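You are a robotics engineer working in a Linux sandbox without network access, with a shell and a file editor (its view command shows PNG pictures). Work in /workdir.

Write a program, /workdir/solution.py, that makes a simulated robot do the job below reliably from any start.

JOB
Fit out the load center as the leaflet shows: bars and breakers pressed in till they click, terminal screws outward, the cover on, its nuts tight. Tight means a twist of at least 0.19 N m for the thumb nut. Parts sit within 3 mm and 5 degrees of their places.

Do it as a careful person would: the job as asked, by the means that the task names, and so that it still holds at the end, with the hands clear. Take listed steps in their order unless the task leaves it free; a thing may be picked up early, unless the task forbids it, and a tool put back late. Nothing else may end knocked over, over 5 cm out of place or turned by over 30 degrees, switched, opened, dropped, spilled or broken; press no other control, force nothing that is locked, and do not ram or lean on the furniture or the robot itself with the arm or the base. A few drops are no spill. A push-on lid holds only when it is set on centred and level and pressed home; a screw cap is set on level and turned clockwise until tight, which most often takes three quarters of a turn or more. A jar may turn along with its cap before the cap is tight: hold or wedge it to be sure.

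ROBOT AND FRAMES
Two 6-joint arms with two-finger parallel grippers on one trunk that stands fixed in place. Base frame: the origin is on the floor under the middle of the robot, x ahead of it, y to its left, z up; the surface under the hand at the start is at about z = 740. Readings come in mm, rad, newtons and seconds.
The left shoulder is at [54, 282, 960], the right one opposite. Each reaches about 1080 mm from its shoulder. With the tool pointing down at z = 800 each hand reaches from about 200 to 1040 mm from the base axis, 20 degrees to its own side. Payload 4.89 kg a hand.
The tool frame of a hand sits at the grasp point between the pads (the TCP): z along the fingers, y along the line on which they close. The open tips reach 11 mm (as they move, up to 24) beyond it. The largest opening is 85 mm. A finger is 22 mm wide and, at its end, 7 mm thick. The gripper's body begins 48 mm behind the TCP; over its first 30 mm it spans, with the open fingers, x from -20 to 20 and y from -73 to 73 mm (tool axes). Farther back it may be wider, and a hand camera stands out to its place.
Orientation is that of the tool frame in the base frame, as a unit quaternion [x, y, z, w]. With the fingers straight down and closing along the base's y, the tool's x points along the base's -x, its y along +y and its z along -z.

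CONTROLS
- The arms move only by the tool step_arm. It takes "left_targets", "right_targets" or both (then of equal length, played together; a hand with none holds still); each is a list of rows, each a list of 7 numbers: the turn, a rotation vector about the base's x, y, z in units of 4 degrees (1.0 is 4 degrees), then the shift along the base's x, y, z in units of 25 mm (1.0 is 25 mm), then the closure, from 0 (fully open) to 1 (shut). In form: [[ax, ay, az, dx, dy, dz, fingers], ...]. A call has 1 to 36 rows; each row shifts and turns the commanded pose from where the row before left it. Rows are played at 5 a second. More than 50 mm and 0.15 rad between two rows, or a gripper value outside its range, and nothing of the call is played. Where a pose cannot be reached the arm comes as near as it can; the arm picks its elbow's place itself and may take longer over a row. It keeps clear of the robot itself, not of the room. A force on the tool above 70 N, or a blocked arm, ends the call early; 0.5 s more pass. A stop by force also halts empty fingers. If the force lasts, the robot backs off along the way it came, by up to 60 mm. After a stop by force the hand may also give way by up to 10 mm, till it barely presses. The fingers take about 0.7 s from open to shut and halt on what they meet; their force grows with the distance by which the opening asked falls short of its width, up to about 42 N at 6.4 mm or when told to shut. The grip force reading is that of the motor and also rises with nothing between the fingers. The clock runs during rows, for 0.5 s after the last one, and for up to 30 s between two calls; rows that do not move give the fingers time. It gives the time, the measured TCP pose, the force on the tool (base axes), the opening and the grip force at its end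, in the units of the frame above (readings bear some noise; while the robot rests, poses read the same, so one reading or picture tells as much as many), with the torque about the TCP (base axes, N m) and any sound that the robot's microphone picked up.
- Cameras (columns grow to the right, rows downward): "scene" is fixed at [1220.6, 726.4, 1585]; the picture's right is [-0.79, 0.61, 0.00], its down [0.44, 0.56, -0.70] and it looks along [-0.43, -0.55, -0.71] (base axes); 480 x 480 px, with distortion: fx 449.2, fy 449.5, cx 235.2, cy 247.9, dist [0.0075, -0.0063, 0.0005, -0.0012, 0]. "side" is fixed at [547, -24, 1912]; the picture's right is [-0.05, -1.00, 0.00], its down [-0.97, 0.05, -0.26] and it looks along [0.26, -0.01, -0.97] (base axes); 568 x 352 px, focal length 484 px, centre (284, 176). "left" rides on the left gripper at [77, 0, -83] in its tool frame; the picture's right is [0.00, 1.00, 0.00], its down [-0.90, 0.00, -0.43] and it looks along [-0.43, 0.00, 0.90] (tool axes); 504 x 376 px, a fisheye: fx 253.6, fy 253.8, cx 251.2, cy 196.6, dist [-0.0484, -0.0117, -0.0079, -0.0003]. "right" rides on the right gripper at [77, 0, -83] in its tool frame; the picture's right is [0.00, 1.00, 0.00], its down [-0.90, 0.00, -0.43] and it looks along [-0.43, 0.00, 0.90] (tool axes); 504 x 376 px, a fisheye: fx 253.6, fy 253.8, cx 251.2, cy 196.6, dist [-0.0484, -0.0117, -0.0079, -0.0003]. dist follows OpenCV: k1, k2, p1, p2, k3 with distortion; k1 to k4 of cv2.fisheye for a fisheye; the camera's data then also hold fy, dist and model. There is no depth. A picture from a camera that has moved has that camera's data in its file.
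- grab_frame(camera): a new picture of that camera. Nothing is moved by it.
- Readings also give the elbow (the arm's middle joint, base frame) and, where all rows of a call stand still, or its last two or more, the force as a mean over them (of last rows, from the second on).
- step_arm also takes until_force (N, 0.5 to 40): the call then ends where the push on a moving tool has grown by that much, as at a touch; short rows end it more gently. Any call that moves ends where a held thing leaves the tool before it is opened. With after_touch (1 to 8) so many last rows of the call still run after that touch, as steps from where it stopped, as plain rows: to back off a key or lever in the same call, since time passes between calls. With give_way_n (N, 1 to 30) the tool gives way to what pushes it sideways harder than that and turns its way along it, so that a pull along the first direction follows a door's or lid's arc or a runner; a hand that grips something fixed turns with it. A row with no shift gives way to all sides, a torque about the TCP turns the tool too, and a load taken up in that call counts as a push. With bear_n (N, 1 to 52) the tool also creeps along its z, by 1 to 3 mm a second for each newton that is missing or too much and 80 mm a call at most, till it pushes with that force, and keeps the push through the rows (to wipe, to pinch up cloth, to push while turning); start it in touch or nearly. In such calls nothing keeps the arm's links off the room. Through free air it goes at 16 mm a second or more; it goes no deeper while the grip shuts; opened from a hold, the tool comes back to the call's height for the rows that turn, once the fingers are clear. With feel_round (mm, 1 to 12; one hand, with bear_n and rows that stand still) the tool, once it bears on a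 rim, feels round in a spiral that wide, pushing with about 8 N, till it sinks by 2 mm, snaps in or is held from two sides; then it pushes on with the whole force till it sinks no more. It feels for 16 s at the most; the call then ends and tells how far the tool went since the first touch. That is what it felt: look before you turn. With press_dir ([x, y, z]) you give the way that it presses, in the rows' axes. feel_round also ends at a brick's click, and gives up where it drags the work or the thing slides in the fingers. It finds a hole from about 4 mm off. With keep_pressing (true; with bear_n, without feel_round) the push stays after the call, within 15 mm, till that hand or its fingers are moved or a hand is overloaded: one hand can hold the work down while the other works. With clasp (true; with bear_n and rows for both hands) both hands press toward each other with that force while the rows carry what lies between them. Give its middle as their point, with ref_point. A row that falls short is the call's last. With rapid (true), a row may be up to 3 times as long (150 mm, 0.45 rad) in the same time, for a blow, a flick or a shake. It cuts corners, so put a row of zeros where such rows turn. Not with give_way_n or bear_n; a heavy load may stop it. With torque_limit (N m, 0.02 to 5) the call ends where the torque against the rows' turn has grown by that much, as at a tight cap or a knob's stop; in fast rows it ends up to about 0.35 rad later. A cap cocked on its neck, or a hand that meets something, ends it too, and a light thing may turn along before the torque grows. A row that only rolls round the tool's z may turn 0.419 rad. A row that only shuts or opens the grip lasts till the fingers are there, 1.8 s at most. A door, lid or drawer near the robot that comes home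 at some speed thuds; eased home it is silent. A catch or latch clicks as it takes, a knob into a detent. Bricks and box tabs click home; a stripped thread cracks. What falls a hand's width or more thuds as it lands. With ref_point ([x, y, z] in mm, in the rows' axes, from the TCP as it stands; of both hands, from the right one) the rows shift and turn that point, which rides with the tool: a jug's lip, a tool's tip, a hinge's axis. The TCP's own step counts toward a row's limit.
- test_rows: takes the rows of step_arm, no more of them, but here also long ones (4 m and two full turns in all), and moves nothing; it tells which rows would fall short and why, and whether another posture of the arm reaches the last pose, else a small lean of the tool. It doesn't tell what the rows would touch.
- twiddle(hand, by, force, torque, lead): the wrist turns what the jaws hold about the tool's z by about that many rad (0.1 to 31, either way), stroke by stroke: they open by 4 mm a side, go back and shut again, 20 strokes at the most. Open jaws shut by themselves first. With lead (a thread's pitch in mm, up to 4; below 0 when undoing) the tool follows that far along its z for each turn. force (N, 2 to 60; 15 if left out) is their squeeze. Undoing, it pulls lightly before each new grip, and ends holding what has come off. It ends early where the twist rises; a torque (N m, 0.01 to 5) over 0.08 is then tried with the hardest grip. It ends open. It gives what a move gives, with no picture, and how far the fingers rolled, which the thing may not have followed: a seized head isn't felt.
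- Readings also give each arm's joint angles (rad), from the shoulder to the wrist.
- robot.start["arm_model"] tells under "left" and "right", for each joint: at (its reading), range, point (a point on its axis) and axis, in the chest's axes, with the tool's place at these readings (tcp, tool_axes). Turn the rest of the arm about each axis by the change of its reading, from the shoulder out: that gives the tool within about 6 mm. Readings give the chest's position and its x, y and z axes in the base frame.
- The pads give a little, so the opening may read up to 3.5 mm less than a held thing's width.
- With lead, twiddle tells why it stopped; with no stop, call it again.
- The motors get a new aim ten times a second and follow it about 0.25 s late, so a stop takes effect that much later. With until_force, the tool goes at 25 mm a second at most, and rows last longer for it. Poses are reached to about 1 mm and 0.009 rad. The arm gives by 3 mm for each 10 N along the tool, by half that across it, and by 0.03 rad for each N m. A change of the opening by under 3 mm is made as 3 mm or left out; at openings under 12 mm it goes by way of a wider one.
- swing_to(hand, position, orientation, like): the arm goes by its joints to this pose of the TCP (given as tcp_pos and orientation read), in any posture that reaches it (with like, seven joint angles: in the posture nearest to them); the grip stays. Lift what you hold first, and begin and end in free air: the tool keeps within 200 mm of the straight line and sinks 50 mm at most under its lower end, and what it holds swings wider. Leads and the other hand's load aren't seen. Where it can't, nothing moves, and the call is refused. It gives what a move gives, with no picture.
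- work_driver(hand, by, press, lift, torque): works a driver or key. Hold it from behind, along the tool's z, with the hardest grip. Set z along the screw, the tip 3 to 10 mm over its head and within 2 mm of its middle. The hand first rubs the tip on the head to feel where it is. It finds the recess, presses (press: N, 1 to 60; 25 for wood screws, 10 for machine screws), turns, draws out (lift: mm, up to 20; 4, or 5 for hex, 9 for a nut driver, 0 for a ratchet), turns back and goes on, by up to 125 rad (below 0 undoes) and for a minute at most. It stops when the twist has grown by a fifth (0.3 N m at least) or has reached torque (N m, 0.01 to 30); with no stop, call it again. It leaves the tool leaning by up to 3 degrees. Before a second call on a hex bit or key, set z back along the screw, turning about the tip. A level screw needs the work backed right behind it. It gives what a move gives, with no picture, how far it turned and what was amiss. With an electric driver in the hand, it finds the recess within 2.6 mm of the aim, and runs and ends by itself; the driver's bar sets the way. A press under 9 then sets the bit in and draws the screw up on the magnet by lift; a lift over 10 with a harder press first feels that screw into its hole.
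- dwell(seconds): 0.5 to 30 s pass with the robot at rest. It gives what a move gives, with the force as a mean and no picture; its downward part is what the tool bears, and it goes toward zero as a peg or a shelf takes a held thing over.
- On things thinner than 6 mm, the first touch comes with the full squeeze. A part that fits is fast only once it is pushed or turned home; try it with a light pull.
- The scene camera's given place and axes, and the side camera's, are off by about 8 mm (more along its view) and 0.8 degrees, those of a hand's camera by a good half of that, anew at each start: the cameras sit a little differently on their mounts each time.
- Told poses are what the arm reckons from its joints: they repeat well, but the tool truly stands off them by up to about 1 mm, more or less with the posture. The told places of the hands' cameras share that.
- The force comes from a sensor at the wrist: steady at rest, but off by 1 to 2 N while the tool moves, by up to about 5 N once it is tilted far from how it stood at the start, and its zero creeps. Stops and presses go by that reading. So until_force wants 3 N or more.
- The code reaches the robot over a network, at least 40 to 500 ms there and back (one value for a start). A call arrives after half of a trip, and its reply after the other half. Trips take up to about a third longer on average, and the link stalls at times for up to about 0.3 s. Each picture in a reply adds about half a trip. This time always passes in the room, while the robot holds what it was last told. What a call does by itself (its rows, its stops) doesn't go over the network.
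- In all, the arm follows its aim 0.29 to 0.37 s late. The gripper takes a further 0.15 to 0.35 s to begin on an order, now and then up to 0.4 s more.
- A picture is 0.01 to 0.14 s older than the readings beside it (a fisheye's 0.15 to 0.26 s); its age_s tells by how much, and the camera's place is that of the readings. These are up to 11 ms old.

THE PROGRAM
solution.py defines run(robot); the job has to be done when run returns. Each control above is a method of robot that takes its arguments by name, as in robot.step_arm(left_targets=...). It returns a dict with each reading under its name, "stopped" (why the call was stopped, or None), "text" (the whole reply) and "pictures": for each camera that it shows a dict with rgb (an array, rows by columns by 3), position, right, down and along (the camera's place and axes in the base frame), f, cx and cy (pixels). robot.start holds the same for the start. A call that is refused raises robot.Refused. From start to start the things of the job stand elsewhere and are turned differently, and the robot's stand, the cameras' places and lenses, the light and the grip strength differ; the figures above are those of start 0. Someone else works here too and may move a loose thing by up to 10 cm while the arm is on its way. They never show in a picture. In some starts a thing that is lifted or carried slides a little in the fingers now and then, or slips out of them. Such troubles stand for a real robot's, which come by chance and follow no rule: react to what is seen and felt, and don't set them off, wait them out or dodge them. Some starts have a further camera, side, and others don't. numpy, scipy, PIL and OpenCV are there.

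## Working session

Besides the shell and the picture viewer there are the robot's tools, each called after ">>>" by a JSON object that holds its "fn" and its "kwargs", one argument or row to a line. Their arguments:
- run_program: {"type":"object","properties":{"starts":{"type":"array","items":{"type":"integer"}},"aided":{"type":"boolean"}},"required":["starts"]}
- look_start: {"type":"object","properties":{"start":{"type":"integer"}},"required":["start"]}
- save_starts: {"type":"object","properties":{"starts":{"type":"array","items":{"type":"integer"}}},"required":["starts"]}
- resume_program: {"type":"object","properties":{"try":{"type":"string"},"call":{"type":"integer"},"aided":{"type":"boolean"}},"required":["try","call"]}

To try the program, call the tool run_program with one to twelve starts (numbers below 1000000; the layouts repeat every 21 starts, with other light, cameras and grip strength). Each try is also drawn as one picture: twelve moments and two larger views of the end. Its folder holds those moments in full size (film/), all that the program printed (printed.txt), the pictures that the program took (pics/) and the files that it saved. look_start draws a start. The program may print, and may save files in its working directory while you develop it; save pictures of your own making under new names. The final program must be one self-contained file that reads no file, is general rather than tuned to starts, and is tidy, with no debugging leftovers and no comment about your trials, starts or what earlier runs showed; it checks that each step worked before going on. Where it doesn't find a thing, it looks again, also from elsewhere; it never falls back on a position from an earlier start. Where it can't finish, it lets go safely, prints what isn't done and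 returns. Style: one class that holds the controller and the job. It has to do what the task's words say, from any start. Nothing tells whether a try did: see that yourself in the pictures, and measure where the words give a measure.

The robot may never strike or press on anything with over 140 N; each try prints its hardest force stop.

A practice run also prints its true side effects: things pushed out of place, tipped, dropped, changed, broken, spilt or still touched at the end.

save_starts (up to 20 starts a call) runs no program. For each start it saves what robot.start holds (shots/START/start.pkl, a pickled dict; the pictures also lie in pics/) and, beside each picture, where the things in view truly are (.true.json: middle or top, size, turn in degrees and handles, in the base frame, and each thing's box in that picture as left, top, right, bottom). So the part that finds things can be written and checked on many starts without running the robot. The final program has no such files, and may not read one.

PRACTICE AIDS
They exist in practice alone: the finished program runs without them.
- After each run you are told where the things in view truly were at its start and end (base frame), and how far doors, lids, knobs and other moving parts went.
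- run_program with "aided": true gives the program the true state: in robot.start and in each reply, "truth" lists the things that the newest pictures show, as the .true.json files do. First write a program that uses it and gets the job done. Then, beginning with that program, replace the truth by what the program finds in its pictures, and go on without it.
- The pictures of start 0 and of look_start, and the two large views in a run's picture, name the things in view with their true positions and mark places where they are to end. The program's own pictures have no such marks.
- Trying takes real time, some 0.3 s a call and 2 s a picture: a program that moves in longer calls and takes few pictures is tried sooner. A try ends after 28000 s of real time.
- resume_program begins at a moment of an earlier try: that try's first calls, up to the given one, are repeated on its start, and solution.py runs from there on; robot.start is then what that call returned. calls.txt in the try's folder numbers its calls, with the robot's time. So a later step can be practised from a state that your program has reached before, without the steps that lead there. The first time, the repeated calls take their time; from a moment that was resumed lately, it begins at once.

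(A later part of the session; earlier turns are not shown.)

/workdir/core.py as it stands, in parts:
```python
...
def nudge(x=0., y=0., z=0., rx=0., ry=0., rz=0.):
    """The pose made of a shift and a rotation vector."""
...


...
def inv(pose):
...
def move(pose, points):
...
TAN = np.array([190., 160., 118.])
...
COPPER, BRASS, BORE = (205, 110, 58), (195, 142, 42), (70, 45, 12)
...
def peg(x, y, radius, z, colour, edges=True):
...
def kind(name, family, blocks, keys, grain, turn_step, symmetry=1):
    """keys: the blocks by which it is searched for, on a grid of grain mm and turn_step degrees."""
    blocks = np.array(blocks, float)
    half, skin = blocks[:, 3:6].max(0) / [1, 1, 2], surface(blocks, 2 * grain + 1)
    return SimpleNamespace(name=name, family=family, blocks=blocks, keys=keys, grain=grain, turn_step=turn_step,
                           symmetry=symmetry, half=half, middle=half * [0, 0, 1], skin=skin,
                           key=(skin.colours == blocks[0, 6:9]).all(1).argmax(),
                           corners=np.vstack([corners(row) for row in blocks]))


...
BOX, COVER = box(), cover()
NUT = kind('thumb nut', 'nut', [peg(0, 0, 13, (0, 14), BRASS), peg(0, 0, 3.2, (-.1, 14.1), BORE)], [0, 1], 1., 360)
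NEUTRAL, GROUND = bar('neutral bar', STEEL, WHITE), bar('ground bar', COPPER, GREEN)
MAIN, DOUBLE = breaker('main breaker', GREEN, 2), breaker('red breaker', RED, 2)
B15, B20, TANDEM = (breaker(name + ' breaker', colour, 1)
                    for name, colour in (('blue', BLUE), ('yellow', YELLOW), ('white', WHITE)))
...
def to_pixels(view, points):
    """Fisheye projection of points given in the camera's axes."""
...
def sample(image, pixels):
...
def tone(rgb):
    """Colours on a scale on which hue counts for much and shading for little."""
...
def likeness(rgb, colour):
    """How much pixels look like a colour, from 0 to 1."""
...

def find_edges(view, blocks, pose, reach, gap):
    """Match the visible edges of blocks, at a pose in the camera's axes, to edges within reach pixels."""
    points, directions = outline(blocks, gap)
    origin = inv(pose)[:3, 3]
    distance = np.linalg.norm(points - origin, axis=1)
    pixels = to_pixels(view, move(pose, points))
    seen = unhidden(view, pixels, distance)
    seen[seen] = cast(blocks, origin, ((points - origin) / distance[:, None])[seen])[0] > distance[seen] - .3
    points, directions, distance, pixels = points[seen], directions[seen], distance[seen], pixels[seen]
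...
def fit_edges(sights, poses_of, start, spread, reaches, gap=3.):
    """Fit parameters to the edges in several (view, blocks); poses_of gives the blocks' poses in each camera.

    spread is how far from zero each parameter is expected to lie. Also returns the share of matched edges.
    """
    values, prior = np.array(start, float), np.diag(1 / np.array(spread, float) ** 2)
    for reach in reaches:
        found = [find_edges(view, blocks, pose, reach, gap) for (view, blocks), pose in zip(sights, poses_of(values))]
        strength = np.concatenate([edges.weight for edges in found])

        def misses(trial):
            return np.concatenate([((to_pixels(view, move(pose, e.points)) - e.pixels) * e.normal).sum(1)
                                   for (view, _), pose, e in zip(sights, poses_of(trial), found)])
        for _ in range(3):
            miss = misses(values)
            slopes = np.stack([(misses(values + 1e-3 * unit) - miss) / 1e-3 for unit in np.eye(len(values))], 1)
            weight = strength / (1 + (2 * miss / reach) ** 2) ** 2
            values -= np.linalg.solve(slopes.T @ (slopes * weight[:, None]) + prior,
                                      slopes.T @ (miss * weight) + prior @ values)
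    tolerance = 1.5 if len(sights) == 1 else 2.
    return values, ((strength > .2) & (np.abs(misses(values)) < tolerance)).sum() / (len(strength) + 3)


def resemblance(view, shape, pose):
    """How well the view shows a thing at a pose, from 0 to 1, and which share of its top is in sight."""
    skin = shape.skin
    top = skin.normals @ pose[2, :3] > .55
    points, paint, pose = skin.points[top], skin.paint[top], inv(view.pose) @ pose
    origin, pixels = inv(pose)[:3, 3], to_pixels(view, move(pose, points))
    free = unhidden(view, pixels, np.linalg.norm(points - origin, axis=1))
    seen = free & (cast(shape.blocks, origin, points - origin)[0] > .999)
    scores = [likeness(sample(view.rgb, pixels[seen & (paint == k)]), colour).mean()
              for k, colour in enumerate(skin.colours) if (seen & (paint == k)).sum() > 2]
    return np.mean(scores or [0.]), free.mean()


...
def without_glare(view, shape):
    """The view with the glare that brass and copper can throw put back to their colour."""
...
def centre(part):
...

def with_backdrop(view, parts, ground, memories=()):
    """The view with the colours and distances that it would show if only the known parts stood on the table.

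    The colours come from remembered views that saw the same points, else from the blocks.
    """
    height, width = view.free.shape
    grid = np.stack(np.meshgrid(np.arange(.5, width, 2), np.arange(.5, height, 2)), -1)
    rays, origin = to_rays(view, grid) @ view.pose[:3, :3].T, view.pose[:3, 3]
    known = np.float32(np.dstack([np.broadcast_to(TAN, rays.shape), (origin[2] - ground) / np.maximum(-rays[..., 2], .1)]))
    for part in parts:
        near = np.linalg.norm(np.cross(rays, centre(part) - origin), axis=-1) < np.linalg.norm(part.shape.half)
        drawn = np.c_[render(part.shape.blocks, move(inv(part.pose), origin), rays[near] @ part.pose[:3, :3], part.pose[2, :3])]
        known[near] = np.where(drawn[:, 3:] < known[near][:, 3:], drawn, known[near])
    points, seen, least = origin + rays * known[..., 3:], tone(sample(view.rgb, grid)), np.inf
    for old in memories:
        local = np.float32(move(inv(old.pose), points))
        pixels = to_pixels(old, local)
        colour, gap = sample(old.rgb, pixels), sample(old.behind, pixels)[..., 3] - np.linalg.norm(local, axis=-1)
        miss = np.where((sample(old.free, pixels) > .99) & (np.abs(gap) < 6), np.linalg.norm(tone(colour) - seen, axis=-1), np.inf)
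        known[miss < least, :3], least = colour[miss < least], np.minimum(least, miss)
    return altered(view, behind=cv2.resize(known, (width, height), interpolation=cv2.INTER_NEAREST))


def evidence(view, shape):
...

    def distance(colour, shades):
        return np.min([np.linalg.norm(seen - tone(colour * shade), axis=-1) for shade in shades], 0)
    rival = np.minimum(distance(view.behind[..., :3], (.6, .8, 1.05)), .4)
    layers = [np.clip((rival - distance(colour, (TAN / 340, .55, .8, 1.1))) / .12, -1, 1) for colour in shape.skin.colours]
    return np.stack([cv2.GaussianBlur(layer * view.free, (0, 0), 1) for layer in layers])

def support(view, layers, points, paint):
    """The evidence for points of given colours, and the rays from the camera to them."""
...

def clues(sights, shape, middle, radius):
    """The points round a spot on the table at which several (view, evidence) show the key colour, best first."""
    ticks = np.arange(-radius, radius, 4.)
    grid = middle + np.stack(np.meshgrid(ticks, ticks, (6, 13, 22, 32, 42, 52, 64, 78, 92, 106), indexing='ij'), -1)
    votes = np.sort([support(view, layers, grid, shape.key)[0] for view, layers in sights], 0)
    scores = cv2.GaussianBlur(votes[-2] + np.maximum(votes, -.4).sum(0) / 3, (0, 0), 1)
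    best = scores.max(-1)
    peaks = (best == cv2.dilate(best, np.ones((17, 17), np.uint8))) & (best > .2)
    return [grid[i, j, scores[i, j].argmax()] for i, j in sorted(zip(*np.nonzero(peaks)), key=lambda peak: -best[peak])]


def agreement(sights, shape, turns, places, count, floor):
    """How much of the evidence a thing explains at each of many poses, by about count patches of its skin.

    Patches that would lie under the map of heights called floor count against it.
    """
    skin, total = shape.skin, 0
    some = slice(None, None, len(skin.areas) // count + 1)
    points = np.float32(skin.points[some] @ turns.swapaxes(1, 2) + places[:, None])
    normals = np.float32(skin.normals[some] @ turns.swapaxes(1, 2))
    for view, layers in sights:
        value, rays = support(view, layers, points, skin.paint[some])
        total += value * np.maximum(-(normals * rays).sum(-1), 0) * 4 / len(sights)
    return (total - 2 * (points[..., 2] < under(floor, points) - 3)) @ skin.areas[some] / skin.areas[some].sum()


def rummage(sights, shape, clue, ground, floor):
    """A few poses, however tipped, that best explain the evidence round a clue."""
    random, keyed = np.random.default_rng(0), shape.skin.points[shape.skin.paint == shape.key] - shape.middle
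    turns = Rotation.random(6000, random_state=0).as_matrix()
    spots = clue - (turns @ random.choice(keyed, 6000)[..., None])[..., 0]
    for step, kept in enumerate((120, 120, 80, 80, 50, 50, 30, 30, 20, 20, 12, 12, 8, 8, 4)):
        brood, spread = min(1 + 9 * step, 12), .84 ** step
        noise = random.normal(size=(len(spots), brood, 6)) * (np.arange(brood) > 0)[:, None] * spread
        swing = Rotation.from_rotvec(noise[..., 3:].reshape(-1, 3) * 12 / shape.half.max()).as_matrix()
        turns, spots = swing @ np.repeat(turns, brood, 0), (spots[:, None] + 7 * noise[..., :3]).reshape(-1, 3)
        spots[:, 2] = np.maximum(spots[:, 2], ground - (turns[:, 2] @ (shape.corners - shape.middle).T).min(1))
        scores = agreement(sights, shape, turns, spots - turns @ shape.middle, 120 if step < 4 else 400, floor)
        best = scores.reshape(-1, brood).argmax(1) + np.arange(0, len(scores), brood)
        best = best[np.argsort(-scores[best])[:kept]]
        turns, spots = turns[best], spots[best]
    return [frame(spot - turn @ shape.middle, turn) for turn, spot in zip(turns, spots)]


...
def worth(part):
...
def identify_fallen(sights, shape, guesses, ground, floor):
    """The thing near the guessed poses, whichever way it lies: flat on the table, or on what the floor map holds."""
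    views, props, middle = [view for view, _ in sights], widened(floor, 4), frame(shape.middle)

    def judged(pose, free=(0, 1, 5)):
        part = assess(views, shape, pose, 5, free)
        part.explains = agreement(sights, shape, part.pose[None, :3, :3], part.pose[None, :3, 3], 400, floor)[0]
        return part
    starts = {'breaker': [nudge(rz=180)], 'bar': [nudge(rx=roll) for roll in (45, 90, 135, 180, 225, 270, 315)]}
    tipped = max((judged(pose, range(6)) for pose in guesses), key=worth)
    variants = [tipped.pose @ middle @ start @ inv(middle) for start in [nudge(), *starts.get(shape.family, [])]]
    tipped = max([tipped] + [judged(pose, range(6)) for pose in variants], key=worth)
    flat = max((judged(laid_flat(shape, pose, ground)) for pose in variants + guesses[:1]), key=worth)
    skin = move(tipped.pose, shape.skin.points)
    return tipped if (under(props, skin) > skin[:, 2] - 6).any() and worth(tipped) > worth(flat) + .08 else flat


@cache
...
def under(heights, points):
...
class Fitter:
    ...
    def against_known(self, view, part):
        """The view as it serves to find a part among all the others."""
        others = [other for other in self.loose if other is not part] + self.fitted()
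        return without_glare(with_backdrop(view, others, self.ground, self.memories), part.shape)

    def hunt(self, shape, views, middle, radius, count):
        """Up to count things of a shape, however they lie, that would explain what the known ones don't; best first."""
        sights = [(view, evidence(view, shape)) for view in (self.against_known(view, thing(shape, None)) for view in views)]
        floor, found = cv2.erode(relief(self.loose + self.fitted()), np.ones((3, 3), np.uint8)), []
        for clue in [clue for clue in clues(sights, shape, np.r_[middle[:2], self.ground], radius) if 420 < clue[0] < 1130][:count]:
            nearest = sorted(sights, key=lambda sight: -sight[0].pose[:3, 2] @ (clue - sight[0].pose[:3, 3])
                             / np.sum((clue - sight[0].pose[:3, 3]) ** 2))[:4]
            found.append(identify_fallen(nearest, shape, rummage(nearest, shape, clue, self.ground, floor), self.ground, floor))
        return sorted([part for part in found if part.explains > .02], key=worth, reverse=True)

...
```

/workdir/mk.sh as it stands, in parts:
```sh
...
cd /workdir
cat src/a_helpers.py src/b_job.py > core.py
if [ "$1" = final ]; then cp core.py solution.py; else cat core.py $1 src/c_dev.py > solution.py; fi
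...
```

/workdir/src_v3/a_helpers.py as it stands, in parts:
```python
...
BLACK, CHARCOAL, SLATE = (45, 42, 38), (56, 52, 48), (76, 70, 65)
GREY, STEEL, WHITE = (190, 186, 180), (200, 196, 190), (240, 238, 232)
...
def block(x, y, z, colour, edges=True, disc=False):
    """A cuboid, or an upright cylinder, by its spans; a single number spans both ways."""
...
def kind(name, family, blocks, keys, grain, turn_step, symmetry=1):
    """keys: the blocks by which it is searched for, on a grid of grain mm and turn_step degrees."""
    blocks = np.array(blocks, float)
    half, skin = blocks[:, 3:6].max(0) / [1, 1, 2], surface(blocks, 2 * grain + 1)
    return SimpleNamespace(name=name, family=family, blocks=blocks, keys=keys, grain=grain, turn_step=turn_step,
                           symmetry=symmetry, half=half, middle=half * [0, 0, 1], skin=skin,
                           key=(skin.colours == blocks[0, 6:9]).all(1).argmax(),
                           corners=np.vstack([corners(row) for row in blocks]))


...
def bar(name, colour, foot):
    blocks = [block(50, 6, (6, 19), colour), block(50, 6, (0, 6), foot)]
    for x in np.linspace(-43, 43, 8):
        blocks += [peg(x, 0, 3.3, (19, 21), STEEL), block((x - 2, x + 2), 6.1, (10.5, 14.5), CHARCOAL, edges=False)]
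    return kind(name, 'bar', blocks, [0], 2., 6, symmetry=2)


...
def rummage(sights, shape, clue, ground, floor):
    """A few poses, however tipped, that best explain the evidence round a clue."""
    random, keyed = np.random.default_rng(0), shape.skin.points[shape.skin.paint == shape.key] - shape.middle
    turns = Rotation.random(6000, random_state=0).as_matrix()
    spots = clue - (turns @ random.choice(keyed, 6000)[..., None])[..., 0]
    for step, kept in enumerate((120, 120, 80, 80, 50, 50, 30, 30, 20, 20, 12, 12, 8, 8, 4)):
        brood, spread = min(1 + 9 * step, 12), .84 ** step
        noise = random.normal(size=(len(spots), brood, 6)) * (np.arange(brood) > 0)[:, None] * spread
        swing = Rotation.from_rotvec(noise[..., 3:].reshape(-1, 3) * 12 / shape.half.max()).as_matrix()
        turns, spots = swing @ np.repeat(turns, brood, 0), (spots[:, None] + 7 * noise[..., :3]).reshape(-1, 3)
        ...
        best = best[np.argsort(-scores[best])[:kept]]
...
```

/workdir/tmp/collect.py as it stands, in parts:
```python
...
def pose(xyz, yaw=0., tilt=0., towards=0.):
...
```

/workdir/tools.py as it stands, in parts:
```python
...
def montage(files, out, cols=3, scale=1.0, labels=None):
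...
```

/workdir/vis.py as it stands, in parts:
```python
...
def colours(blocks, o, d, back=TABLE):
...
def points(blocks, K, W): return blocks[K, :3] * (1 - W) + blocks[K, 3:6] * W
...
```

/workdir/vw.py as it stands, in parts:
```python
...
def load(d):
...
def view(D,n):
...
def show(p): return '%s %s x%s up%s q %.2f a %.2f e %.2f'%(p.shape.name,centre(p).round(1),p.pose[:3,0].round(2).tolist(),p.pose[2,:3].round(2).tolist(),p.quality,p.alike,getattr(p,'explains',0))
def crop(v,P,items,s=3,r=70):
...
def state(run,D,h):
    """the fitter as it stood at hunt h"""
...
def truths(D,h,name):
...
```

```bash
cd /workdir; python3 - <<'E'
p='src/a_helpers.py'; s=open(p).read()
def rep(a,b):
    global s
    assert s.count(a)==1,(s.count(a),a); s=s.replace(a,b)
rep("""NUT = kind('thumb nut', 'nut', [peg(0, 0, 13, (0, 14), BRASS), peg(0, 0, 3.2, (-.1, 14.1), BORE)], [0, 1], 1., 360)
""","""NUT = kind('thumb nut', 'nut', [peg(0, 0, 13, (4.5, 14), BRASS), peg(0, 0, 3.2, (-.1, 14.1), BORE),
                                peg(0, 0, 9.2, (0, 4.5), BRASS)], [0, 1], 1., 360)
""")
rep("""def find_edges(view""",'''def sheens(colour):
    """The colours that a surface shows where it mirrors a lamp."""
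    rest = 1 - np.asarray(colour) / 255
    if tuple(colour) in (COPPER, BRASS):
        return [255 - 255 * rest ** power for power in (1.7, 2.6, 4.5)]
    return [255 - 255 * rest * share for share in ((.8, .6) if np.ptp(colour) > 60 else (.9,))]


def find_edges(view''')
rep("""    tolerance = 1.5 if len(sights) == 1 else 2.
    return values, ((strength > .2) & (np.abs(misses(values)) < tolerance)).sum() / (len(strength) + 3)
""","""    tolerance = 1.5 if len(sights) == 1 else 2.
    return values, (strength > .2) @ np.clip(1.1 - .35 * (1.4 * misses(values) / tolerance) ** 2, 0, 1) / (len(strength) + 3)
""")
rep("""    scores = [likeness(sample(view.rgb, pixels[seen & (paint == k)]), colour).mean()
              for k, colour in enumerate(skin.colours) if (seen & (paint == k)).sum() > 2]
""","""    scores = [np.max([likeness(sample(view.rgb, pixels[seen & (paint == k)]), look) for look in [colour, *sheens(colour)[:2]]], 0).mean()
              for k, colour in enumerate(skin.colours) if (seen & (paint == k)).sum() > 2]
""")
rep("""        known[miss < least, :3], least = colour[miss < least], np.minimum(least, miss)
""","""        known[miss < least, :3], least = colour[miss < least], np.minimum(least, miss)
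    known[~on_table(points), :3] = sample(view.rgb, grid)[~on_table(points)]
""")
rep("""def with_backdrop(view""",'''def on_table(points):
    return (points[..., 0] > 440) & (points[..., 0] < 1150) & (np.abs(points[..., 1]) < 740)


def with_backdrop(view''')
rep("""    def distance(colour, shades):
        return np.min([np.linalg.norm(seen - tone(colour * shade), axis=-1) for shade in shades], 0)
    rival = np.minimum(distance(view.behind[..., :3], (.6, .8, 1.05)), .4)
    layers = [np.clip((rival - distance(colour, (TAN / 340, .55, .8, 1.1))) / .12, -1, 1) for colour in shape.skin.colours]
""","""    def distance(colour, shades, others=()):
        looks = [*(colour * shade for shade in shades), *others]
        return np.min([np.linalg.norm(seen - tone(look), axis=-1) for look in looks], 0).clip(.06, .6)
    rival = np.minimum(distance(view.behind[..., :3], (.6, .8, 1.05)), .4)
    layers = [np.clip((rival - distance(colour, (TAN / 340, .25, .55, .8, 1.1), sheens(colour))) / .12, -1, 1)
              for colour in shape.skin.colours]
""")
a=s.index("def clues("); b=s.index("def agreement(")
s=s[:a]+'''def clues(sights, shape, middle, radius):
    """(point, paint) round a spot on the table at which several (view, evidence) show a main colour, best first."""
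    ticks, found = np.arange(-radius, radius, 4.), []
    grid = middle + np.stack(np.meshgrid(ticks, ticks, (6, 13, 22, 32, 42, 52, 64, 78, 92, 106), indexing='ij'), -1)
    for paint in np.flatnonzero(np.bincount(shape.skin.paint, shape.skin.areas) > .09 * shape.skin.areas.sum()):
        votes = np.sort([support(view, layers, grid, paint)[0] for view, layers in sights], 0)
        scores = cv2.GaussianBlur(votes[-2] + np.maximum(votes, -.4).sum(0) / 3, (0, 0), 1)
        best = scores.max(-1) * on_table(grid[:, :, 0])
        peaks = (best == cv2.dilate(best, np.ones((17, 17), np.uint8))) & (best > .2)
        found += [(best[i, j], grid[i, j, scores[i, j].argmax()], paint) for i, j in zip(*np.nonzero(peaks))]
    return [clue[1:] for clue in sorted(found, key=lambda clue: -clue[0])]


'''+s[b:]
rep("def rummage(sights, shape, clue, ground, floor):","def rummage(sights, shape, clue, paint, ground, floor):")
rep("shape.skin.points[shape.skin.paint == shape.key] - shape.middle","shape.skin.points[shape.skin.paint == paint] - shape.middle")
rep("""                           key=(skin.colours == blocks[0, 6:9]).all(1).argmax(),
""","")
open(p,'w').write(s)
p='src/b_job.py'; s=open(p).read()
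rep("""range(45, 360, 45)""" if False else """'bar': [nudge(rx=roll) for roll in (45, 90, 135, 180, 225, 270, 315)]}""","""'bar': [nudge(rx=roll) for roll in range(45, 360, 45)], 'nut': [nudge(rx=180)]}""")
rep("""    skin = move(tipped.pose, shape.skin.points)
    return tipped if (under(props, skin) > skin[:, 2] - 6).any() and worth(tipped) > worth(flat) + .08 else flat
""","""    skin = move(tipped.pose, shape.skin.points)
    propped = (under(props, skin) > skin[:, 2] - 6).any()
    return tipped if worth(tipped) > worth(flat) + (.08 if propped else .35) else flat
""")
rep("""        return without_glare(with_backdrop(view, others, self.ground, self.memories), part.shape)
""","""        return with_backdrop(view, others, self.ground, self.memories)
""")
rep("""        for clue in [clue for clue in clues(sights, shape, np.r_[middle[:2], self.ground], radius) if 420 < clue[0] < 1130][:count]:
""","""        for clue, paint in clues(sights, shape, np.r_[middle[:2], self.ground], radius)[:count]:
""")
rep("rummage(nearest, shape, clue, self.ground, floor)","rummage(nearest, shape, clue, paint, self.ground, floor)")
open(p,'w').write(s)
E
cat > tmp/bench.sh <<'E'
cd /workdir; cat src/a_helpers.py src/b_job.py > core.py; (OMP_NUM_THREADS=1 python3 tmp/t_bench.py 7 > tmp/b7.txt 2>&1 & OMP_NUM_THREADS=1 python3 tmp/t_bench.py 1 > tmp/b1.txt 2>&1; wait); cat tmp/b7.txt tmp/b1.txt
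E
python3 -c "
import sys; sys.path.insert(0,'/workdir')
exec(open('src/a_helpers.py').read())
for k in (B15,MAIN,GROUND,NUT,COVER): print(k.name,k.skin.colours.tolist(),(np.bincount(k.skin.paint,k.skin.areas)/k.skin.areas.sum()).round(2))"; bash tmp/bench.sh
```

```text
blue breaker [[45.0, 42.0, 38.0], [56.0, 52.0, 48.0], [95.0, 145.0, 225.0], [200.0, 196.0, 190.0]] [0.02 0.79 0.18 0.01]
main breaker [[45.0, 42.0, 38.0], [55.0, 170.0, 72.0], [56.0, 52.0, 48.0], [200.0, 196.0, 190.0]] [0.04 0.2  0.75 0.01]
ground bar [[55.0, 170.0, 72.0], [56.0, 52.0, 48.0], [200.0, 196.0, 190.0], [205.0, 110.0, 58.0]] [0.36 0.04 0.11 0.5 ]
thumb nut [[70.0, 45.0, 12.0], [195.0, 142.0, 42.0]] [0.03 0.97]
cover [[56.0, 52.0, 48.0], [190.0, 186.0, 180.0], [228.0, 205.0, 55.0]] [0.03 0.94 0.03]
  0 ground  v3   6s err   6 tilt  90/ 90 q0.93 a0.60 e0.57 | err   8 tilt  90/ 90 q0.92 a0.60 e0.58
  2 ground  v12 27s err   2 tilt  90/ 90 q0.65 a0.40 e0.35 | err   2 tilt  90/ 90 q0.65 a0.41 e0.34
  5 ground  v4   8s err   3 tilt  90/ 90 q0.84 a0.57 e0.52 | err   3 tilt  90/ 90 q0.83 a0.57 e0.52
  6 ground  v3   6s err   3 tilt  90/ 90 q0.86 a0.60 e0.88 | err   3 tilt  90/ 90 q0.86 a0.60 e0.88
  7 yellow  v3   5s err   1 tilt  90/ 90 q0.94 a0.86 e0.86 | err   1 tilt  90/ 90 q0.94 a0.86 e0.86
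  8 yellow  v4   6s err   1 tilt  90/ 90 q0.86 a0.88 e0.92 | err   1 tilt  90/ 90 q0.86 a0.88 e0.92
  9 white b v3   5s err   1 tilt  90/ 90 q0.93 a0.92 e0.90 | err   1 tilt  90/ 90 q0.93 a0.92 e0.90
 10 cover   v3   8s err  35 tilt 163/ 17 q0.78 a0.83 e0.61 | err  27 tilt  18/ 17 q0.25 a0.70 e0.65
 11 cover   v4  10s err  35 tilt 163/ 17 q0.84 a0.88 e0.73 | err  35 tilt 163/ 17 q0.84 a0.88 e0.72
 12 cover   v3   8s err   4 tilt   0/  1 q0.76 a0.91 e1.05 | err   4 tilt   0/  1 q0.76 a0.91 e1.05
 13 thumb n v3   4s err 999 tilt   0/  - q0.96 a0.81 e1.00 | err 999 tilt 142/  - q0.00 a0.17 e0.17
 14 thumb n v3   5s err 999 tilt   4/  - q0.97 a0.82 e1.01 | err 999 tilt   0/  - q0.00 a0.30 e0.53
 15 thumb n v3   4s err   1 tilt  52/ 50 q0.97 a0.71 e0.82 | err 154 tilt   0/ 50 q0.00 a0.26 e0.87
 17 thumb n v4   5s err 999 tilt  90/  - q0.91 a0.82 e0.60
 23 thumb n v3   4s err   0 tilt  90/ 90 q0.93 a0.83 e0.62 | err 146 tilt  90/ 90 q0.02 a0.24 e0.52
 24 thumb n v4   5s err   0 tilt  90/ 90 q0.95 a0.83 e0.65 | err 154 tilt  90/ 90 q0.04 a0.24 e0.85
 73 thumb n v3   4s err   1 tilt 180/180 q0.95 a0.70 e0.66 | err 130 tilt  90/180 q0.02 a0.25 e0.47
 92 thumb n v3   4s err   1 tilt  90/ 90 q0.92 a0.82 e0.60 | err 124 tilt   0/ 90 q0.01 a0.21 e0.61
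  0 ground  v3   6s err   2 tilt  90/ 90 q0.85 a0.56 e0.86 | err   2 tilt  90/ 90 q0.85 a0.56 e0.86
  1 ground  v3   9s err   3 tilt  90/ 90 q0.93 a0.58 e0.71 | err   3 tilt  90/ 90 q0.93 a0.58 e0.71
  2 ground  v4   4s err  11 tilt  97/ 90 q0.45 a0.29 e0.25
  3 ground  v12 24s err   3 tilt  90/ 90 q0.43 a0.34 e0.22 | err   3 tilt  90/ 90 q0.42 a0.33 e0.22
  6 main br v3   5s err   1 tilt  91/ 90 q0.89 a0.77 e0.17 | err   1 tilt  91/ 90 q0.89 a0.77 e0.17
  7 main br v4   7s err   1 tilt  91/ 90 q0.92 a0.78 e0.18 | err   2 tilt  91/ 90 q0.92 a0.78 e0.18
  8 main br v12 16s err   1 tilt  90/ 90 q0.92 a0.92 e0.25 | err   2 tilt  90/ 90 q0.70 a0.90 e0.19
 12 red bre v3   5s err   2 tilt 157/157 q0.87 a0.81 e0.21 | err   2 tilt 157/157 q0.87 a0.81 e0.21
 13 red bre v4   7s err   2 tilt 157/157 q0.89 a0.82 e0.23 | err   2 tilt 157/157 q0.89 a0.82 e0.22
 14 red bre v12 16s err   1 tilt 156/157 q0.89 a0.91 e0.25 | err   1 tilt 156/157 q0.89 a0.91 e0.25
 17 red bre v3   5s err   1 tilt  11/ 11 q0.98 a0.82 e0.62 | err   1 tilt  11/ 11 q0.98 a0.82 e0.62
 18 red bre v4   7s err   1 tilt  11/ 11 q0.98 a0.82 e0.62 | err   1 tilt  11/ 11 q0.98 a0.82 e0.62
 34 yellow  v3   5s err  77 tilt 161/ 81 q0.32 a0.72 e0.23 | err 181 tilt  64/ 81 q0.22 a0.61 e0.36
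 35 yellow  v4   7s err 168 tilt  91/ 81 q0.39 a0.66 e0.39 | err  70 tilt 172/ 81 q0.26 a0.73 e0.19
 36 yellow  v12 15s err   2 tilt  82/ 81 q0.95 a0.82 e0.18 | err 184 tilt  62/ 81 q0.41 a0.50 e0.21
 77 blue br v4   6s err   2 tilt  90/ 90 q0.98 a0.96 e1.00 | err   2 tilt  90/ 90 q0.98 a0.96 e1.00
 84 blue br v3   5s err   1 tilt  90/ 90 q0.97 a0.94 e1.01 | err   1 tilt  90/ 90 q0.97 a0.94 e1.01
 91 red bre v4   7s err   1 tilt  23/ 22 q0.83 a0.56 e0.48 | err   1 tilt  23/ 22 q0.83 a0.56 e0.48
 98 blue br v4   7s err   2 tilt 100/ 98 q0.79 a0.85 e0.57 | err   2 tilt 100/ 98 q0.79 a0.85 e0.57
112 thumb n v3   4s err 108 tilt  38/ 90 q0.94 a0.69 e1.04 | err   1 tilt  90/ 90 q0.94 a0.70 e0.66
```

```bash
cd /workdir; cat > tmp/t_bar.py <<'E'
import sys,time; sys.path.insert(0,'/workdir')
from vw import *
np.set_printoptions(precision=1,suppress=True); ims=[]
for run,hs in (('runs/016_start7',(0,5,6)),('runs/016_start1',(1,2))):
  D=load(run)
  for h in hs:
    f,sh,V,args=state(run,D,h); T=truths(D,h,sh.name); g=f.hunt(sh,V,*args)[0]
    print(h,show(g),[(np.array(c),t,move(inv(g.pose),c)) for c,t in T.items()])
    ims+=[crop(v,centre(g),[(sh.blocks,g.pose,(255,0,255))],3,60) for v in (V+V)[:4]]
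montage(ims,'tmp/m1.png',4)
E
python3 tmp/t_bar.py
```

```text
0 ground bar [ 470.7 -132.2  746.1] x[0.73, -0.68, -0.0] up[-0.0, 1.0, 0.0] q 0.93 a 0.60 e 0.57 [(array([ 467., -127.,  746.]), (-134.0, 90), array([-6.2, -0.1,  9.2]))]
5 ground bar [ 465.  -128.7  746.1] x[0.73, -0.69, -0.0] up[-0.0, 1.0, 0.0] q 0.84 a 0.57 e 0.52 [(array([ 467., -127.,  746.]), (-134.0, 90), array([ 0.3, -0.1,  7.9]))]
6 ground bar [559.9  44.2 746.1] x[-0.82, -0.57, 0.0] up[0.0, 1.0, -0.0] q 0.86 a 0.60 e 0.88 [(array([562.,  42., 746.]), (125.0, 90), array([-0.5, -0.1,  7.5]))]
1 ground bar [513.8  -4.  745.6] x[0.82, -0.57, 0.0] up[0.0, 1.0, -0.0] q 0.93 a 0.58 e 0.71 [(array([516.,  -2., 746.]), (-125.0, 90), array([0.7, 0.4, 7.6]))]
2 ground bar [510.9 -10.3 752. ] x[0.48, -0.8, 0.36] up[0.36, 0.93, -0.12] q 0.45 a 0.29 e 0.25 [(array([516.,  -2., 746.]), (-125.0, 90), array([-6.3, -5.1,  2.4]))]
```

View /workdir/tmp/m1.png

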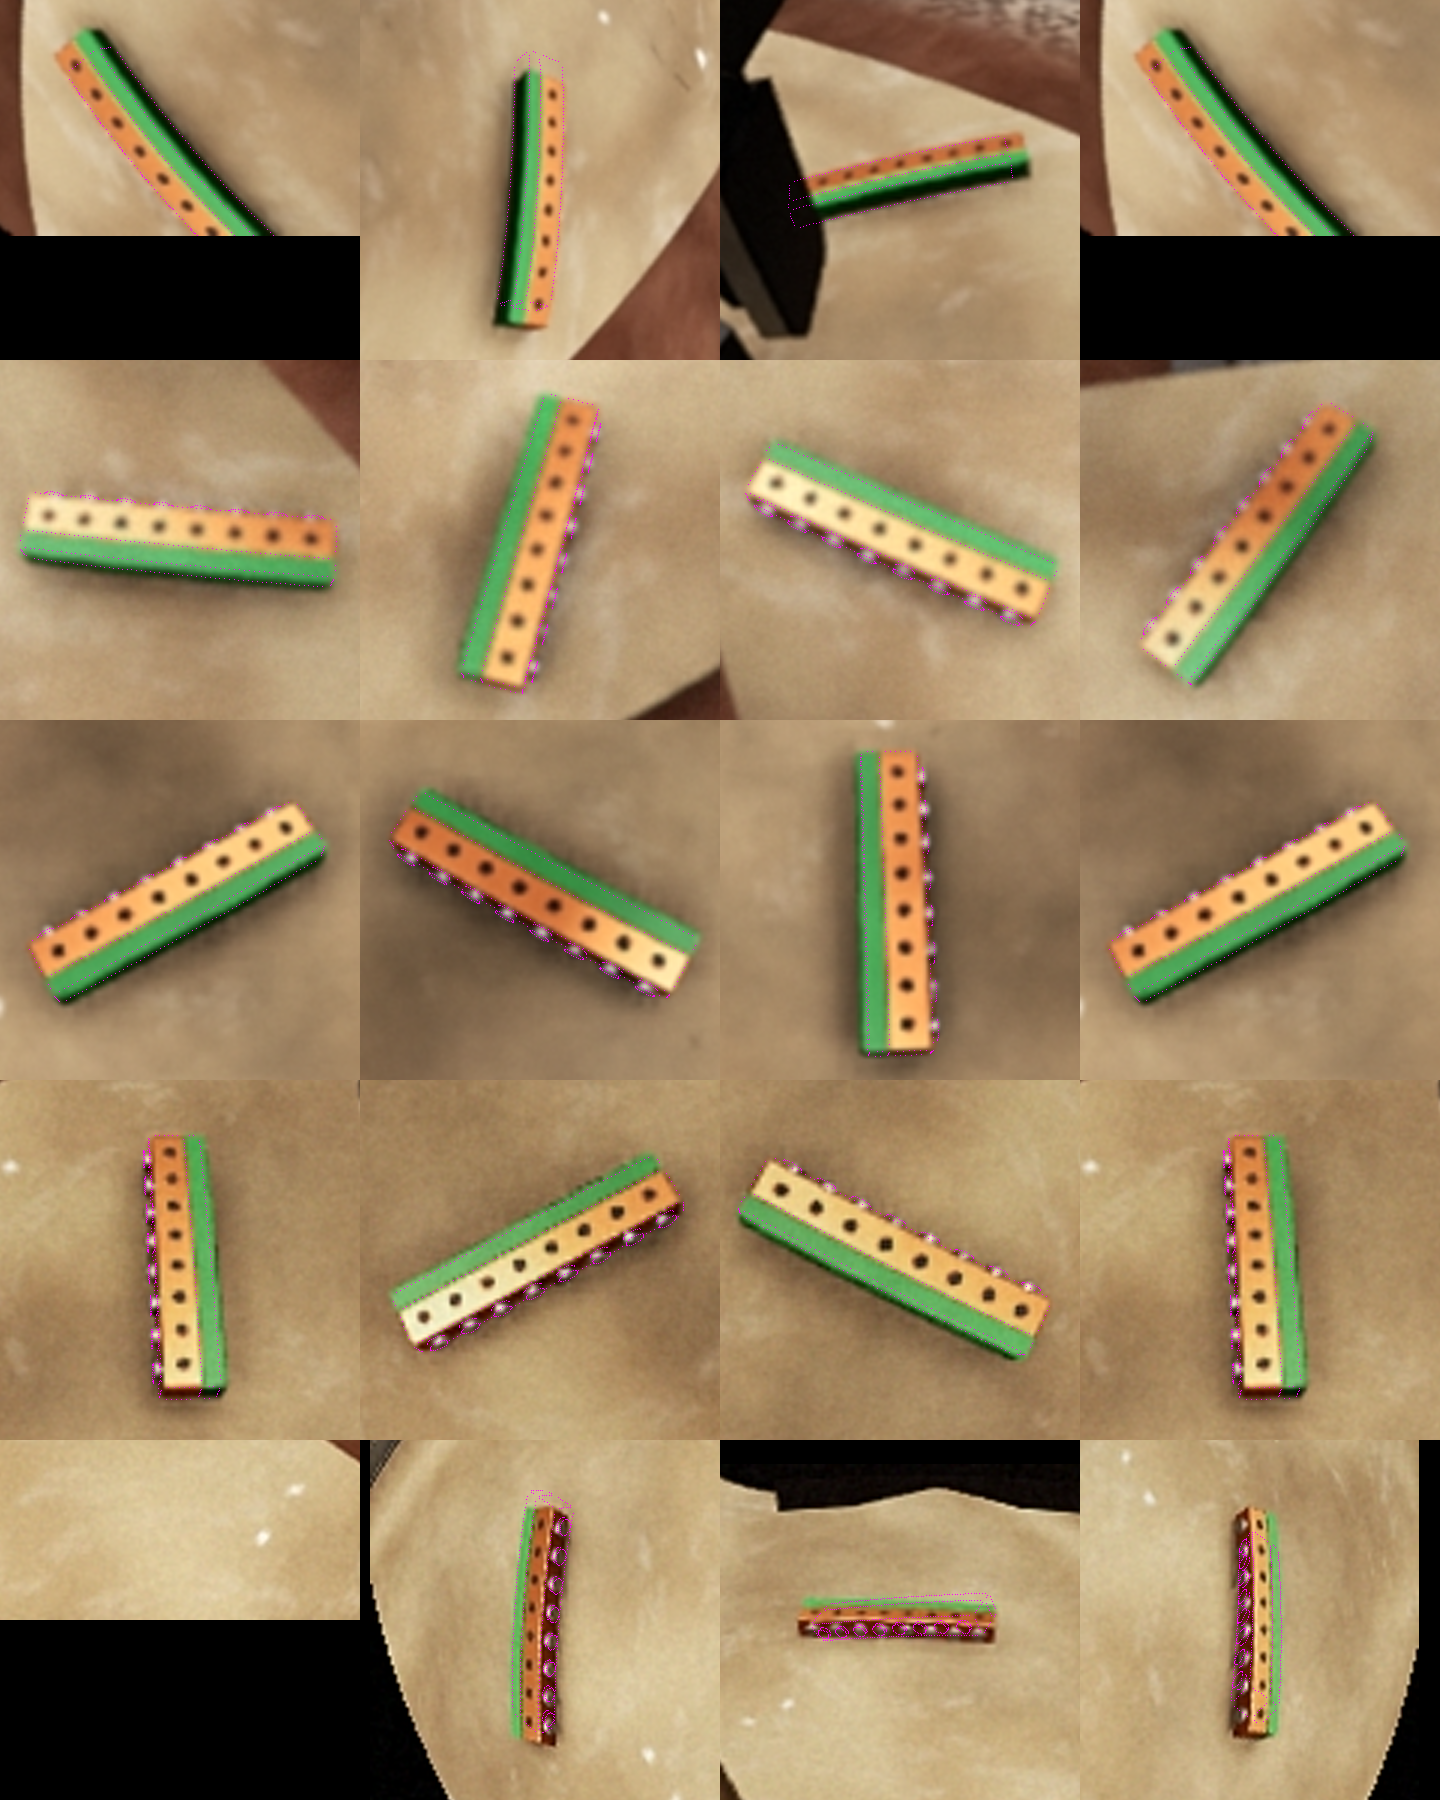

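```bash
cd /workdir; cat > tmp/t_bar2.py <<'E'
import sys,time; sys.path.insert(0,'/workdir')
from vw import *
np.set_printoptions(precision=1,suppress=True); ims=[]
for run,hs in (('runs/016_start7',(5,6)),('runs/016_start1',(0,1))):
  D=load(run)
  for h in hs:
    f,sh,V,args=state(run,D,h); g=f.hunt(sh,V,*args)[0]; y=6*np.sign(g.pose[2,1])
    # profile across the upper face
    zs=np.arange(-6,27,.25); out=[]
    for v in V:
        P=np.array([[(x,y,z) for z in zs] for x in (-36.9,-24.6,-12.3,0,12.3,24.6,36.9)]); c=sample(v.rgb,to_pixels(v,move(inv(v.pose)@g.pose,P))).mean(0)
        d=np.linalg.norm(c[2:]-c[:-2],axis=1); pk=[(round(float(zs[i+1]),1),int(d[i])) for i in range(1,len(d)-1) if d[i]>d[i-1] and d[i]>=d[i+1] and d[i]>12]
        print(h,'cam z %.0f'%move(inv(g.pose),v.pose[:3,3])[2],pk)
E
python3 tmp/t_bar2.py; python3 - <<'E'
import json,glob
for f in sorted(glob.glob('/workdir/shots/1/pics/*.true.json'))[:4]:
    J=json.load(open(f)); J=J['things'] if isinstance(J,dict) else J
    print([ {k:t[k] for k in t if k in('name','size','centre','top')} for t in J if 'bar' in t['name'] or 'nut' in t['name']][:3])
E
```

```text
5 cam z -66 [(-5.2, 21), (-2.2, 28), (6.0, 21), (18.0, 17)]
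5 cam z 30 [(6.5, 22), (18.5, 26)]
5 cam z 76 [(6.8, 24), (19.2, 46), (22.0, 13)]
5 cam z -37 [(-4.2, 17), (-1.8, 21), (5.8, 21), (18.0, 16)]
6 cam z -69 [(-5.0, 26), (-2.2, 34), (6.2, 36), (18.2, 40)]
6 cam z 61 [(-1.2, 13), (6.5, 33), (18.8, 55), (21.2, 13)]
6 cam z -8 [(-3.0, 13), (-1.0, 25), (6.0, 36), (18.2, 48)]
0 cam z -49 [(-4.5, 30), (-1.8, 37), (6.2, 32), (18.2, 29)]
0 cam z 21 [(-1.0, 16), (-0.5, 17), (7.0, 47), (18.8, 61), (20.5, 15)]
0 cam z -116 [(-2.2, 34), (6.0, 34), (18.0, 32)]
1 cam z 38 [(-3.0, 16), (-1.5, 19), (6.0, 29), (18.0, 48), (22.0, 13)]
1 cam z 102 [(-2.2, 12), (-0.8, 18), (5.5, 14), (6.8, 44), (19.0, 87), (22.8, 20)]
1 cam z -34 [(-4.2, 36), (-1.8, 45), (6.0, 44), (17.8, 43)]
[{'name': 'neutral bar', 'centre': [900.0, 246.0, 750.0], 'size': [12.0, 100.0, 21.0]}, {'name': 'ground bar', 'centre': [1076.0, 314.0, 750.0], 'size': [12.0, 100.0, 21.0]}, {'name': 'thumb nut', 'centre': [1065.0, 215.0, 747.0], 'size': [26.0, 26.0, 14.0]}]
[{'name': 'neutral bar', 'centre': [900.0, 246.0, 750.0], 'size': [12.0, 100.0, 21.0]}, {'name': 'ground bar', 'centre': [1076.0, 314.0, 750.0], 'size': [12.0, 100.0, 21.0]}, {'name': 'thumb nut', 'centre': [1065.0, 215.0, 747.0], 'size': [26.0, 26.0, 14.0]}]
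[{'name': 'neutral bar', 'centre': [900.0, 246.0, 750.0], 'size': [12.0, 100.0, 21.0]}, {'name': 'ground bar', 'centre': [1076.0, 314.0, 750.0], 'size': [12.0, 100.0, 21.0]}, {'name': 'thumb nut', 'centre': [1065.0, 215.0, 747.0], 'size': [26.0, 26.0, 14.0]}]
[{'name': 'neutral bar', 'centre': [900.0, 246.0, 750.0], 'size': [12.0, 100.0, 21.0]}, {'name': 'ground bar', 'centre': [1076.0, 314.0, 750.0], 'size': [12.0, 100.0, 21.0]}, {'name': 'thumb nut', 'centre': [1065.0, 215.0, 747.0], 'size': [26.0, 26.0, 14.0]}]
```

```bash
cd /workdir; python3 - <<'E'
p='src/a_helpers.py'; s=open(p).read()
def rep(a,b):
    global s
    assert s.count(a)==1,(s.count(a),a); s=s.replace(a,b)
rep("block(50, 6, (6, 19), colour), block(50, 6, (0, 6), foot)","block(50, 6, (8, 20), colour), block(50, 6, (0, 8), foot)")
rep("peg(x, 0, 3.3, (19, 21), STEEL), block((x - 2, x + 2), 6.1, (10.5, 14.5), CHARCOAL, edges=False)","peg(x, 0, 3.3, (20, 21.2), STEEL), block((x - 1.8, x + 1.8), 6.1, (12.2, 15.8), CHARCOAL, edges=False)")
rep("""    for paint in np.flatnonzero(np.bincount(shape.skin.paint, shape.skin.areas) > .09 * shape.skin.areas.sum()):
""","""    for paint in shape.main_paints:
""")
rep("""    return SimpleNamespace(name=name, family""","""    main = (np.bincount(skin.paint, skin.areas) > .15 * skin.areas.sum()) | (skin.colours == blocks[0, 6:9]).all(1)
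    return SimpleNamespace(name=name, family""")
rep("skin=skin,\n","skin=skin, main_paints=np.flatnonzero(main),\n")
rep("""    spots = clue - (turns @ random.choice(keyed, 6000)[..., None])[..., 0]
""","""    turns = turns[turns[:, 2, 2] > .5] if shape is COVER else turns
    spots = clue - (turns @ random.choice(keyed, len(turns))[..., None])[..., 0]
""")
open(p,'w').write(s)
E
cat tmp/t_reg.py; bash tmp/bench.sh | grep 'ground\|cover'
```

```text
import sys; sys.path.insert(0,'/workdir/tmp')
from t_cal import *
import json,glob,collections
cal=pickle.load(open('tmp/cal.pkl','rb'))
def truth(s):
    T={}
    for f in glob.glob('shots/%d/pics/*.true.json'%s):
        for t in json.load(open(f))['things']: T[t['name'],tuple(t['centre'])]=t
    return list(T.values())
names={k:v for k,v in {'neutral bar':NEUTRAL,'ground bar':GROUND,'thumb nut':NUT}.items() if k[0] in sys.argv[1]}
Q=collections.defaultdict(list); FP=collections.defaultdict(list)
for s in range(1,11):
    V=pickle.load(open('runs/008_start%d/views.pkl'%s,'rb')); TR=truth(s)
    for n,d in enumerate(V):
        if d['tag'] not in('over',) : continue
        cam,Bx=cal[s,d['hand']]; v0=mk(d,cam); v0.raw=d['pic']['rgb']; mid=v0.pose[:3,3]+[60,0,0]; box=thing(BOX,Bx)
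        cv=[t for t in TR if t['name']=='panel cover'][0]; cover=thing(COVER,nudge(*cv['centre'][:2],740,rz=cv['yaw']+90))
        for name,sh in names.items():
            v=without_glare(v0,sh)
            for t in TR:
                if t['name']==name and np.hypot(*(t['centre'][:2]-mid[:2]))<200:
                    g=nudge(*t['centre'][:2],740,rz=t['yaw']+90)
                    if resemblance(v,sh,g)[1]>.95: p=identify(v,sh,g); Q[name].append((p.quality,p.alike,apart(p,t['centre'])))
            for sc,g in search(v,sh,740,mid,240)[:6]:
                if within(box,g[:3,3]) or min([np.hypot(*(g[:2,3]-t['centre'][:2])) for t in TR if t['name']==name]+[999])<15: continue
                p=identify(v,sh,g)
                if not within(box,centre(p),8) and not within(cover,centre(p),0) and p.quality>.55 and (sh is not NUT or p.alike<.5 or centre(p)[1]<0): FP[name].append((round(float(p.quality),2),round(float(p.alike),2),s,n,centre(p)[:2].round().tolist()))
for k in Q:
    a=np.array(Q[k]); print(k,len(a),'q',np.percentile(a[:,0],[0,5,25,50]),'alike',np.percentile(a[:,1],[0,5,50]),'err',np.percentile(a[:,2],[50,95,100])); print('   FP',sorted(FP[k],reverse=True)[:6])
  0 ground  v3   7s err   4 tilt  90/ 90 q0.93 a0.60 e0.55 | err   8 tilt  90/ 90 q0.91 a0.60 e0.56
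  2 ground  v12 24s err   0 tilt  90/ 90 q0.70 a0.42 e0.36 | err   0 tilt  90/ 90 q0.70 a0.42 e0.36
  5 ground  v4  10s err   1 tilt  90/ 90 q0.91 a0.58 e0.56 | err   1 tilt  90/ 90 q0.91 a0.58 e0.45
  6 ground  v3   7s err   1 tilt  90/ 90 q0.97 a0.56 e0.93 | err   1 tilt  90/ 90 q0.97 a0.56 e0.93
 10 cover   v3  10s err  27 tilt  19/ 17 q0.25 a0.68 e0.58 | err  35 tilt  14/ 17 q0.18 a0.65 e0.55
 11 cover   v4  11s err   2 tilt  17/ 17 q0.93 a0.90 e0.82 | err   2 tilt  17/ 17 q0.93 a0.90 e0.82
 12 cover   v3   9s err   4 tilt   0/  1 q0.76 a0.91 e1.05 | err   4 tilt   0/  1 q0.76 a0.91 e1.05
  0 ground  v3   7s err   1 tilt  90/ 90 q0.97 a0.57 e0.90 | err   0 tilt  90/ 90 q0.97 a0.57 e0.90
  1 ground  v3  11s err   2 tilt  90/ 90 q0.96 a0.55 e0.76 | err   2 tilt  90/ 90 q0.96 a0.55 e0.76
  2 ground  v4   5s err  37 tilt  98/ 90 q0.36 a0.26 e0.13
  3 ground  v12 20s err   2 tilt  90/ 90 q0.38 a0.33 e0.21 | err   2 tilt  90/ 90 q0.38 a0.33 e0.21
```

```bash
cd /workdir; python3 - <<'E'
p='src/a_helpers.py'; s=open(p).read()
def rep(a,b):
    global s
    assert s.count(a)==1,(s.count(a),a); s=s.replace(a,b)
rep("""        found += [(best[i, j], grid[i, j, scores[i, j].argmax()], paint) for i, j in zip(*np.nonzero(peaks))]
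    return [clue[1:] for clue in sorted(found, key=lambda clue: -clue[0])]
""","""        peaks = sorted(zip(*np.nonzero(peaks)), key=lambda peak: -best[peak])
        found += [(rank / 2 - best[i, j], grid[i, j, scores[i, j].argmax()], paint) for rank, (i, j) in enumerate(peaks)]
    return [clue[1:] for clue in sorted(found, key=lambda clue: clue[0])]
""")
open(p,'w').write(s)
E
cat src/a_helpers.py src/b_job.py > core.py; (OMP_NUM_THREADS=1 python3 tmp/t_bench.py 7 10 11 12 & OMP_NUM_THREADS=1 python3 tmp/t_reg.py ngt; wait); python3 -c "import mujoco" ; python3 -c "import pybullet"; pip list 2>/dev/null | head -30
```

```text
 10 cover   v3   9s err   2 tilt  17/ 17 q0.92 a0.85 e0.71 | err   2 tilt  17/ 17 q0.92 a0.85 e0.71
 11 cover   v4  11s err   2 tilt  17/ 17 q0.93 a0.90 e0.82 | err   2 tilt  17/ 17 q0.93 a0.90 e0.82
 12 cover   v3   9s err   4 tilt   0/  1 q0.76 a0.91 e1.05 | err   4 tilt   0/  1 q0.76 a0.91 e1.05Traceback (most recent call last):
  File "/workdir/tmp/t_reg.py", line 26, in <module>
    p=identify(v,sh,g)
  File "/workdir/core.py", line 602, in identify
    return max((assess([view], shape, guess @ start) for start in starts.get(shape.family, [nudge()])), key=merit)
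  File "/workdir/core.py", line 602, in <genexpr>
    return max((assess([view], shape, guess @ start) for start in starts.get(shape.family, [nudge()])), key=merit)
                ~~~~~~^^^^^^^^^^^^^^^^^^^^^^^^^^^^^^
  File "/workdir/core.py", line 586, in assess
    pose, matched = refine(views, shape, guess, leeway, free)
                    ~~~~~~^^^^^^^^^^^^^^^^^^^^^^^^^^^^^^^^^^^
  File "/workdir/core.py", line 431, in refine
    values, matched = fit_edges([(view, shape.blocks) for view in views], lambda v: [inv(view.pose) @ placed(v) for view in views],
                      ~~~~~~~~~^^^^^^^^^^^^^^^^^^^^^^^^^^^^^^^^^^^^^^^^^^^^^^^^^^^^^^^^^^^^^^^^^^^^^^^^^^^^^^^^^^^^^^^^^^^^^^^^^^^^
                                np.zeros(len(free)), [8] * len(free), np.geomspace(max(5, leeway / nearest), 2, 4),
                                ^^^^^^^^^^^^^^^^^^^^^^^^^^^^^^^^^^^^^^^^^^^^^^^^^^^^^^^^^^^^^^^^^^^^^^^^^^^^^^^^^^^
                                min(3, shape.half[1] / 3))
                                ^^^^^^^^^^^^^^^^^^^^^^^^^^
  File "/workdir/core.py", line 366, in fit_edges
    found = [find_edges(view, blocks, pose, reach, gap) for (view, blocks), pose in zip(sights, poses_of(values))]
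             ~~~~~~~~~~^^^^^^^^^^^^^^^^^^^^^^^^^^^^^^^^
  File "/workdir/core.py", line 327, in find_edges
    seen = unhidden(view, pixels, distance)
  File "/workdir/core.py", line 298, in unhidden
    return (sample(view.free, pixels) > .99) & (distance < sample(view.behind, pixels)[..., 3] + 4)
                                                                  ^^^^^^^^^^^
AttributeError: 'types.SimpleNamespace' object has no attribute 'behind'
Traceback (most recent call last):
  File "<string>", line 1, in <module>
    import pybullet
ModuleNotFoundError: No module named 'pybullet'
```

```bash
cd /workdir; python3 -c "import mujoco; print(mujoco.__version__)"; sed -i "s/v0.raw=d\['pic'\]\['rgb'\];/v0.raw=d['pic']['rgb']; v0.behind=np.tile(np.float32([*TAN,1e4]),(*v0.free.shape,1));/" tmp/t_reg.py; (OMP_NUM_THREADS=1 python3 tmp/t_reg.py ng > tmp/r1.txt 2>&1 & OMP_NUM_THREADS=1 python3 tmp/t_reg.py t > tmp/r2.txt 2>&1; wait); cat tmp/r1.txt tmp/r2.txt | cut -c1-300
```

```text
3.10.0
ground bar 15 q [0.8  0.81 0.86 0.92] alike [0.58 0.6  0.69] err [0.84 1.68 1.76]
   FP [(0.77, 0.73, 6, 2, [951.0, 449.0]), (0.57, 0.49, 9, 12, [450.0, -394.0])]
neutral bar 15 q [0.75 0.79 0.84 0.87] alike [0.6  0.62 0.89] err [0.9  1.56 1.73]
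   FP [(0.93, 0.69, 6, 2, [947.0, 249.0]), (0.69, 0.53, 6, 14, [1051.0, -334.0]), (0.69, 0.51, 9, 13, [896.0, -439.0]), (0.66, 0.54, 3, 13, [883.0, -410.0]), (0.65, 0.71, 6, 2, [1109.0, 295.0]), (0.65, 0.65, 4, 2, [1089.0, 300.0])]
thumb nut 23 q [0.85 0.88 0.92 0.92] alike [0.59 0.62 0.72] err [0.86 1.71 1.77]
   FP [(0.7, 0.45, 6, 15, [693.0, -371.0]), (0.66, 0.63, 5, 12, [790.0, -189.0]), (0.66, 0.56, 2, 15, [710.0, -292.0]), (0.65, 0.55, 6, 13, [810.0, -380.0]), (0.64, 0.67, 9, 13, [860.0, -277.0]), (0.62, 0.65, 8, 12, [614.0, -99.0])]
```

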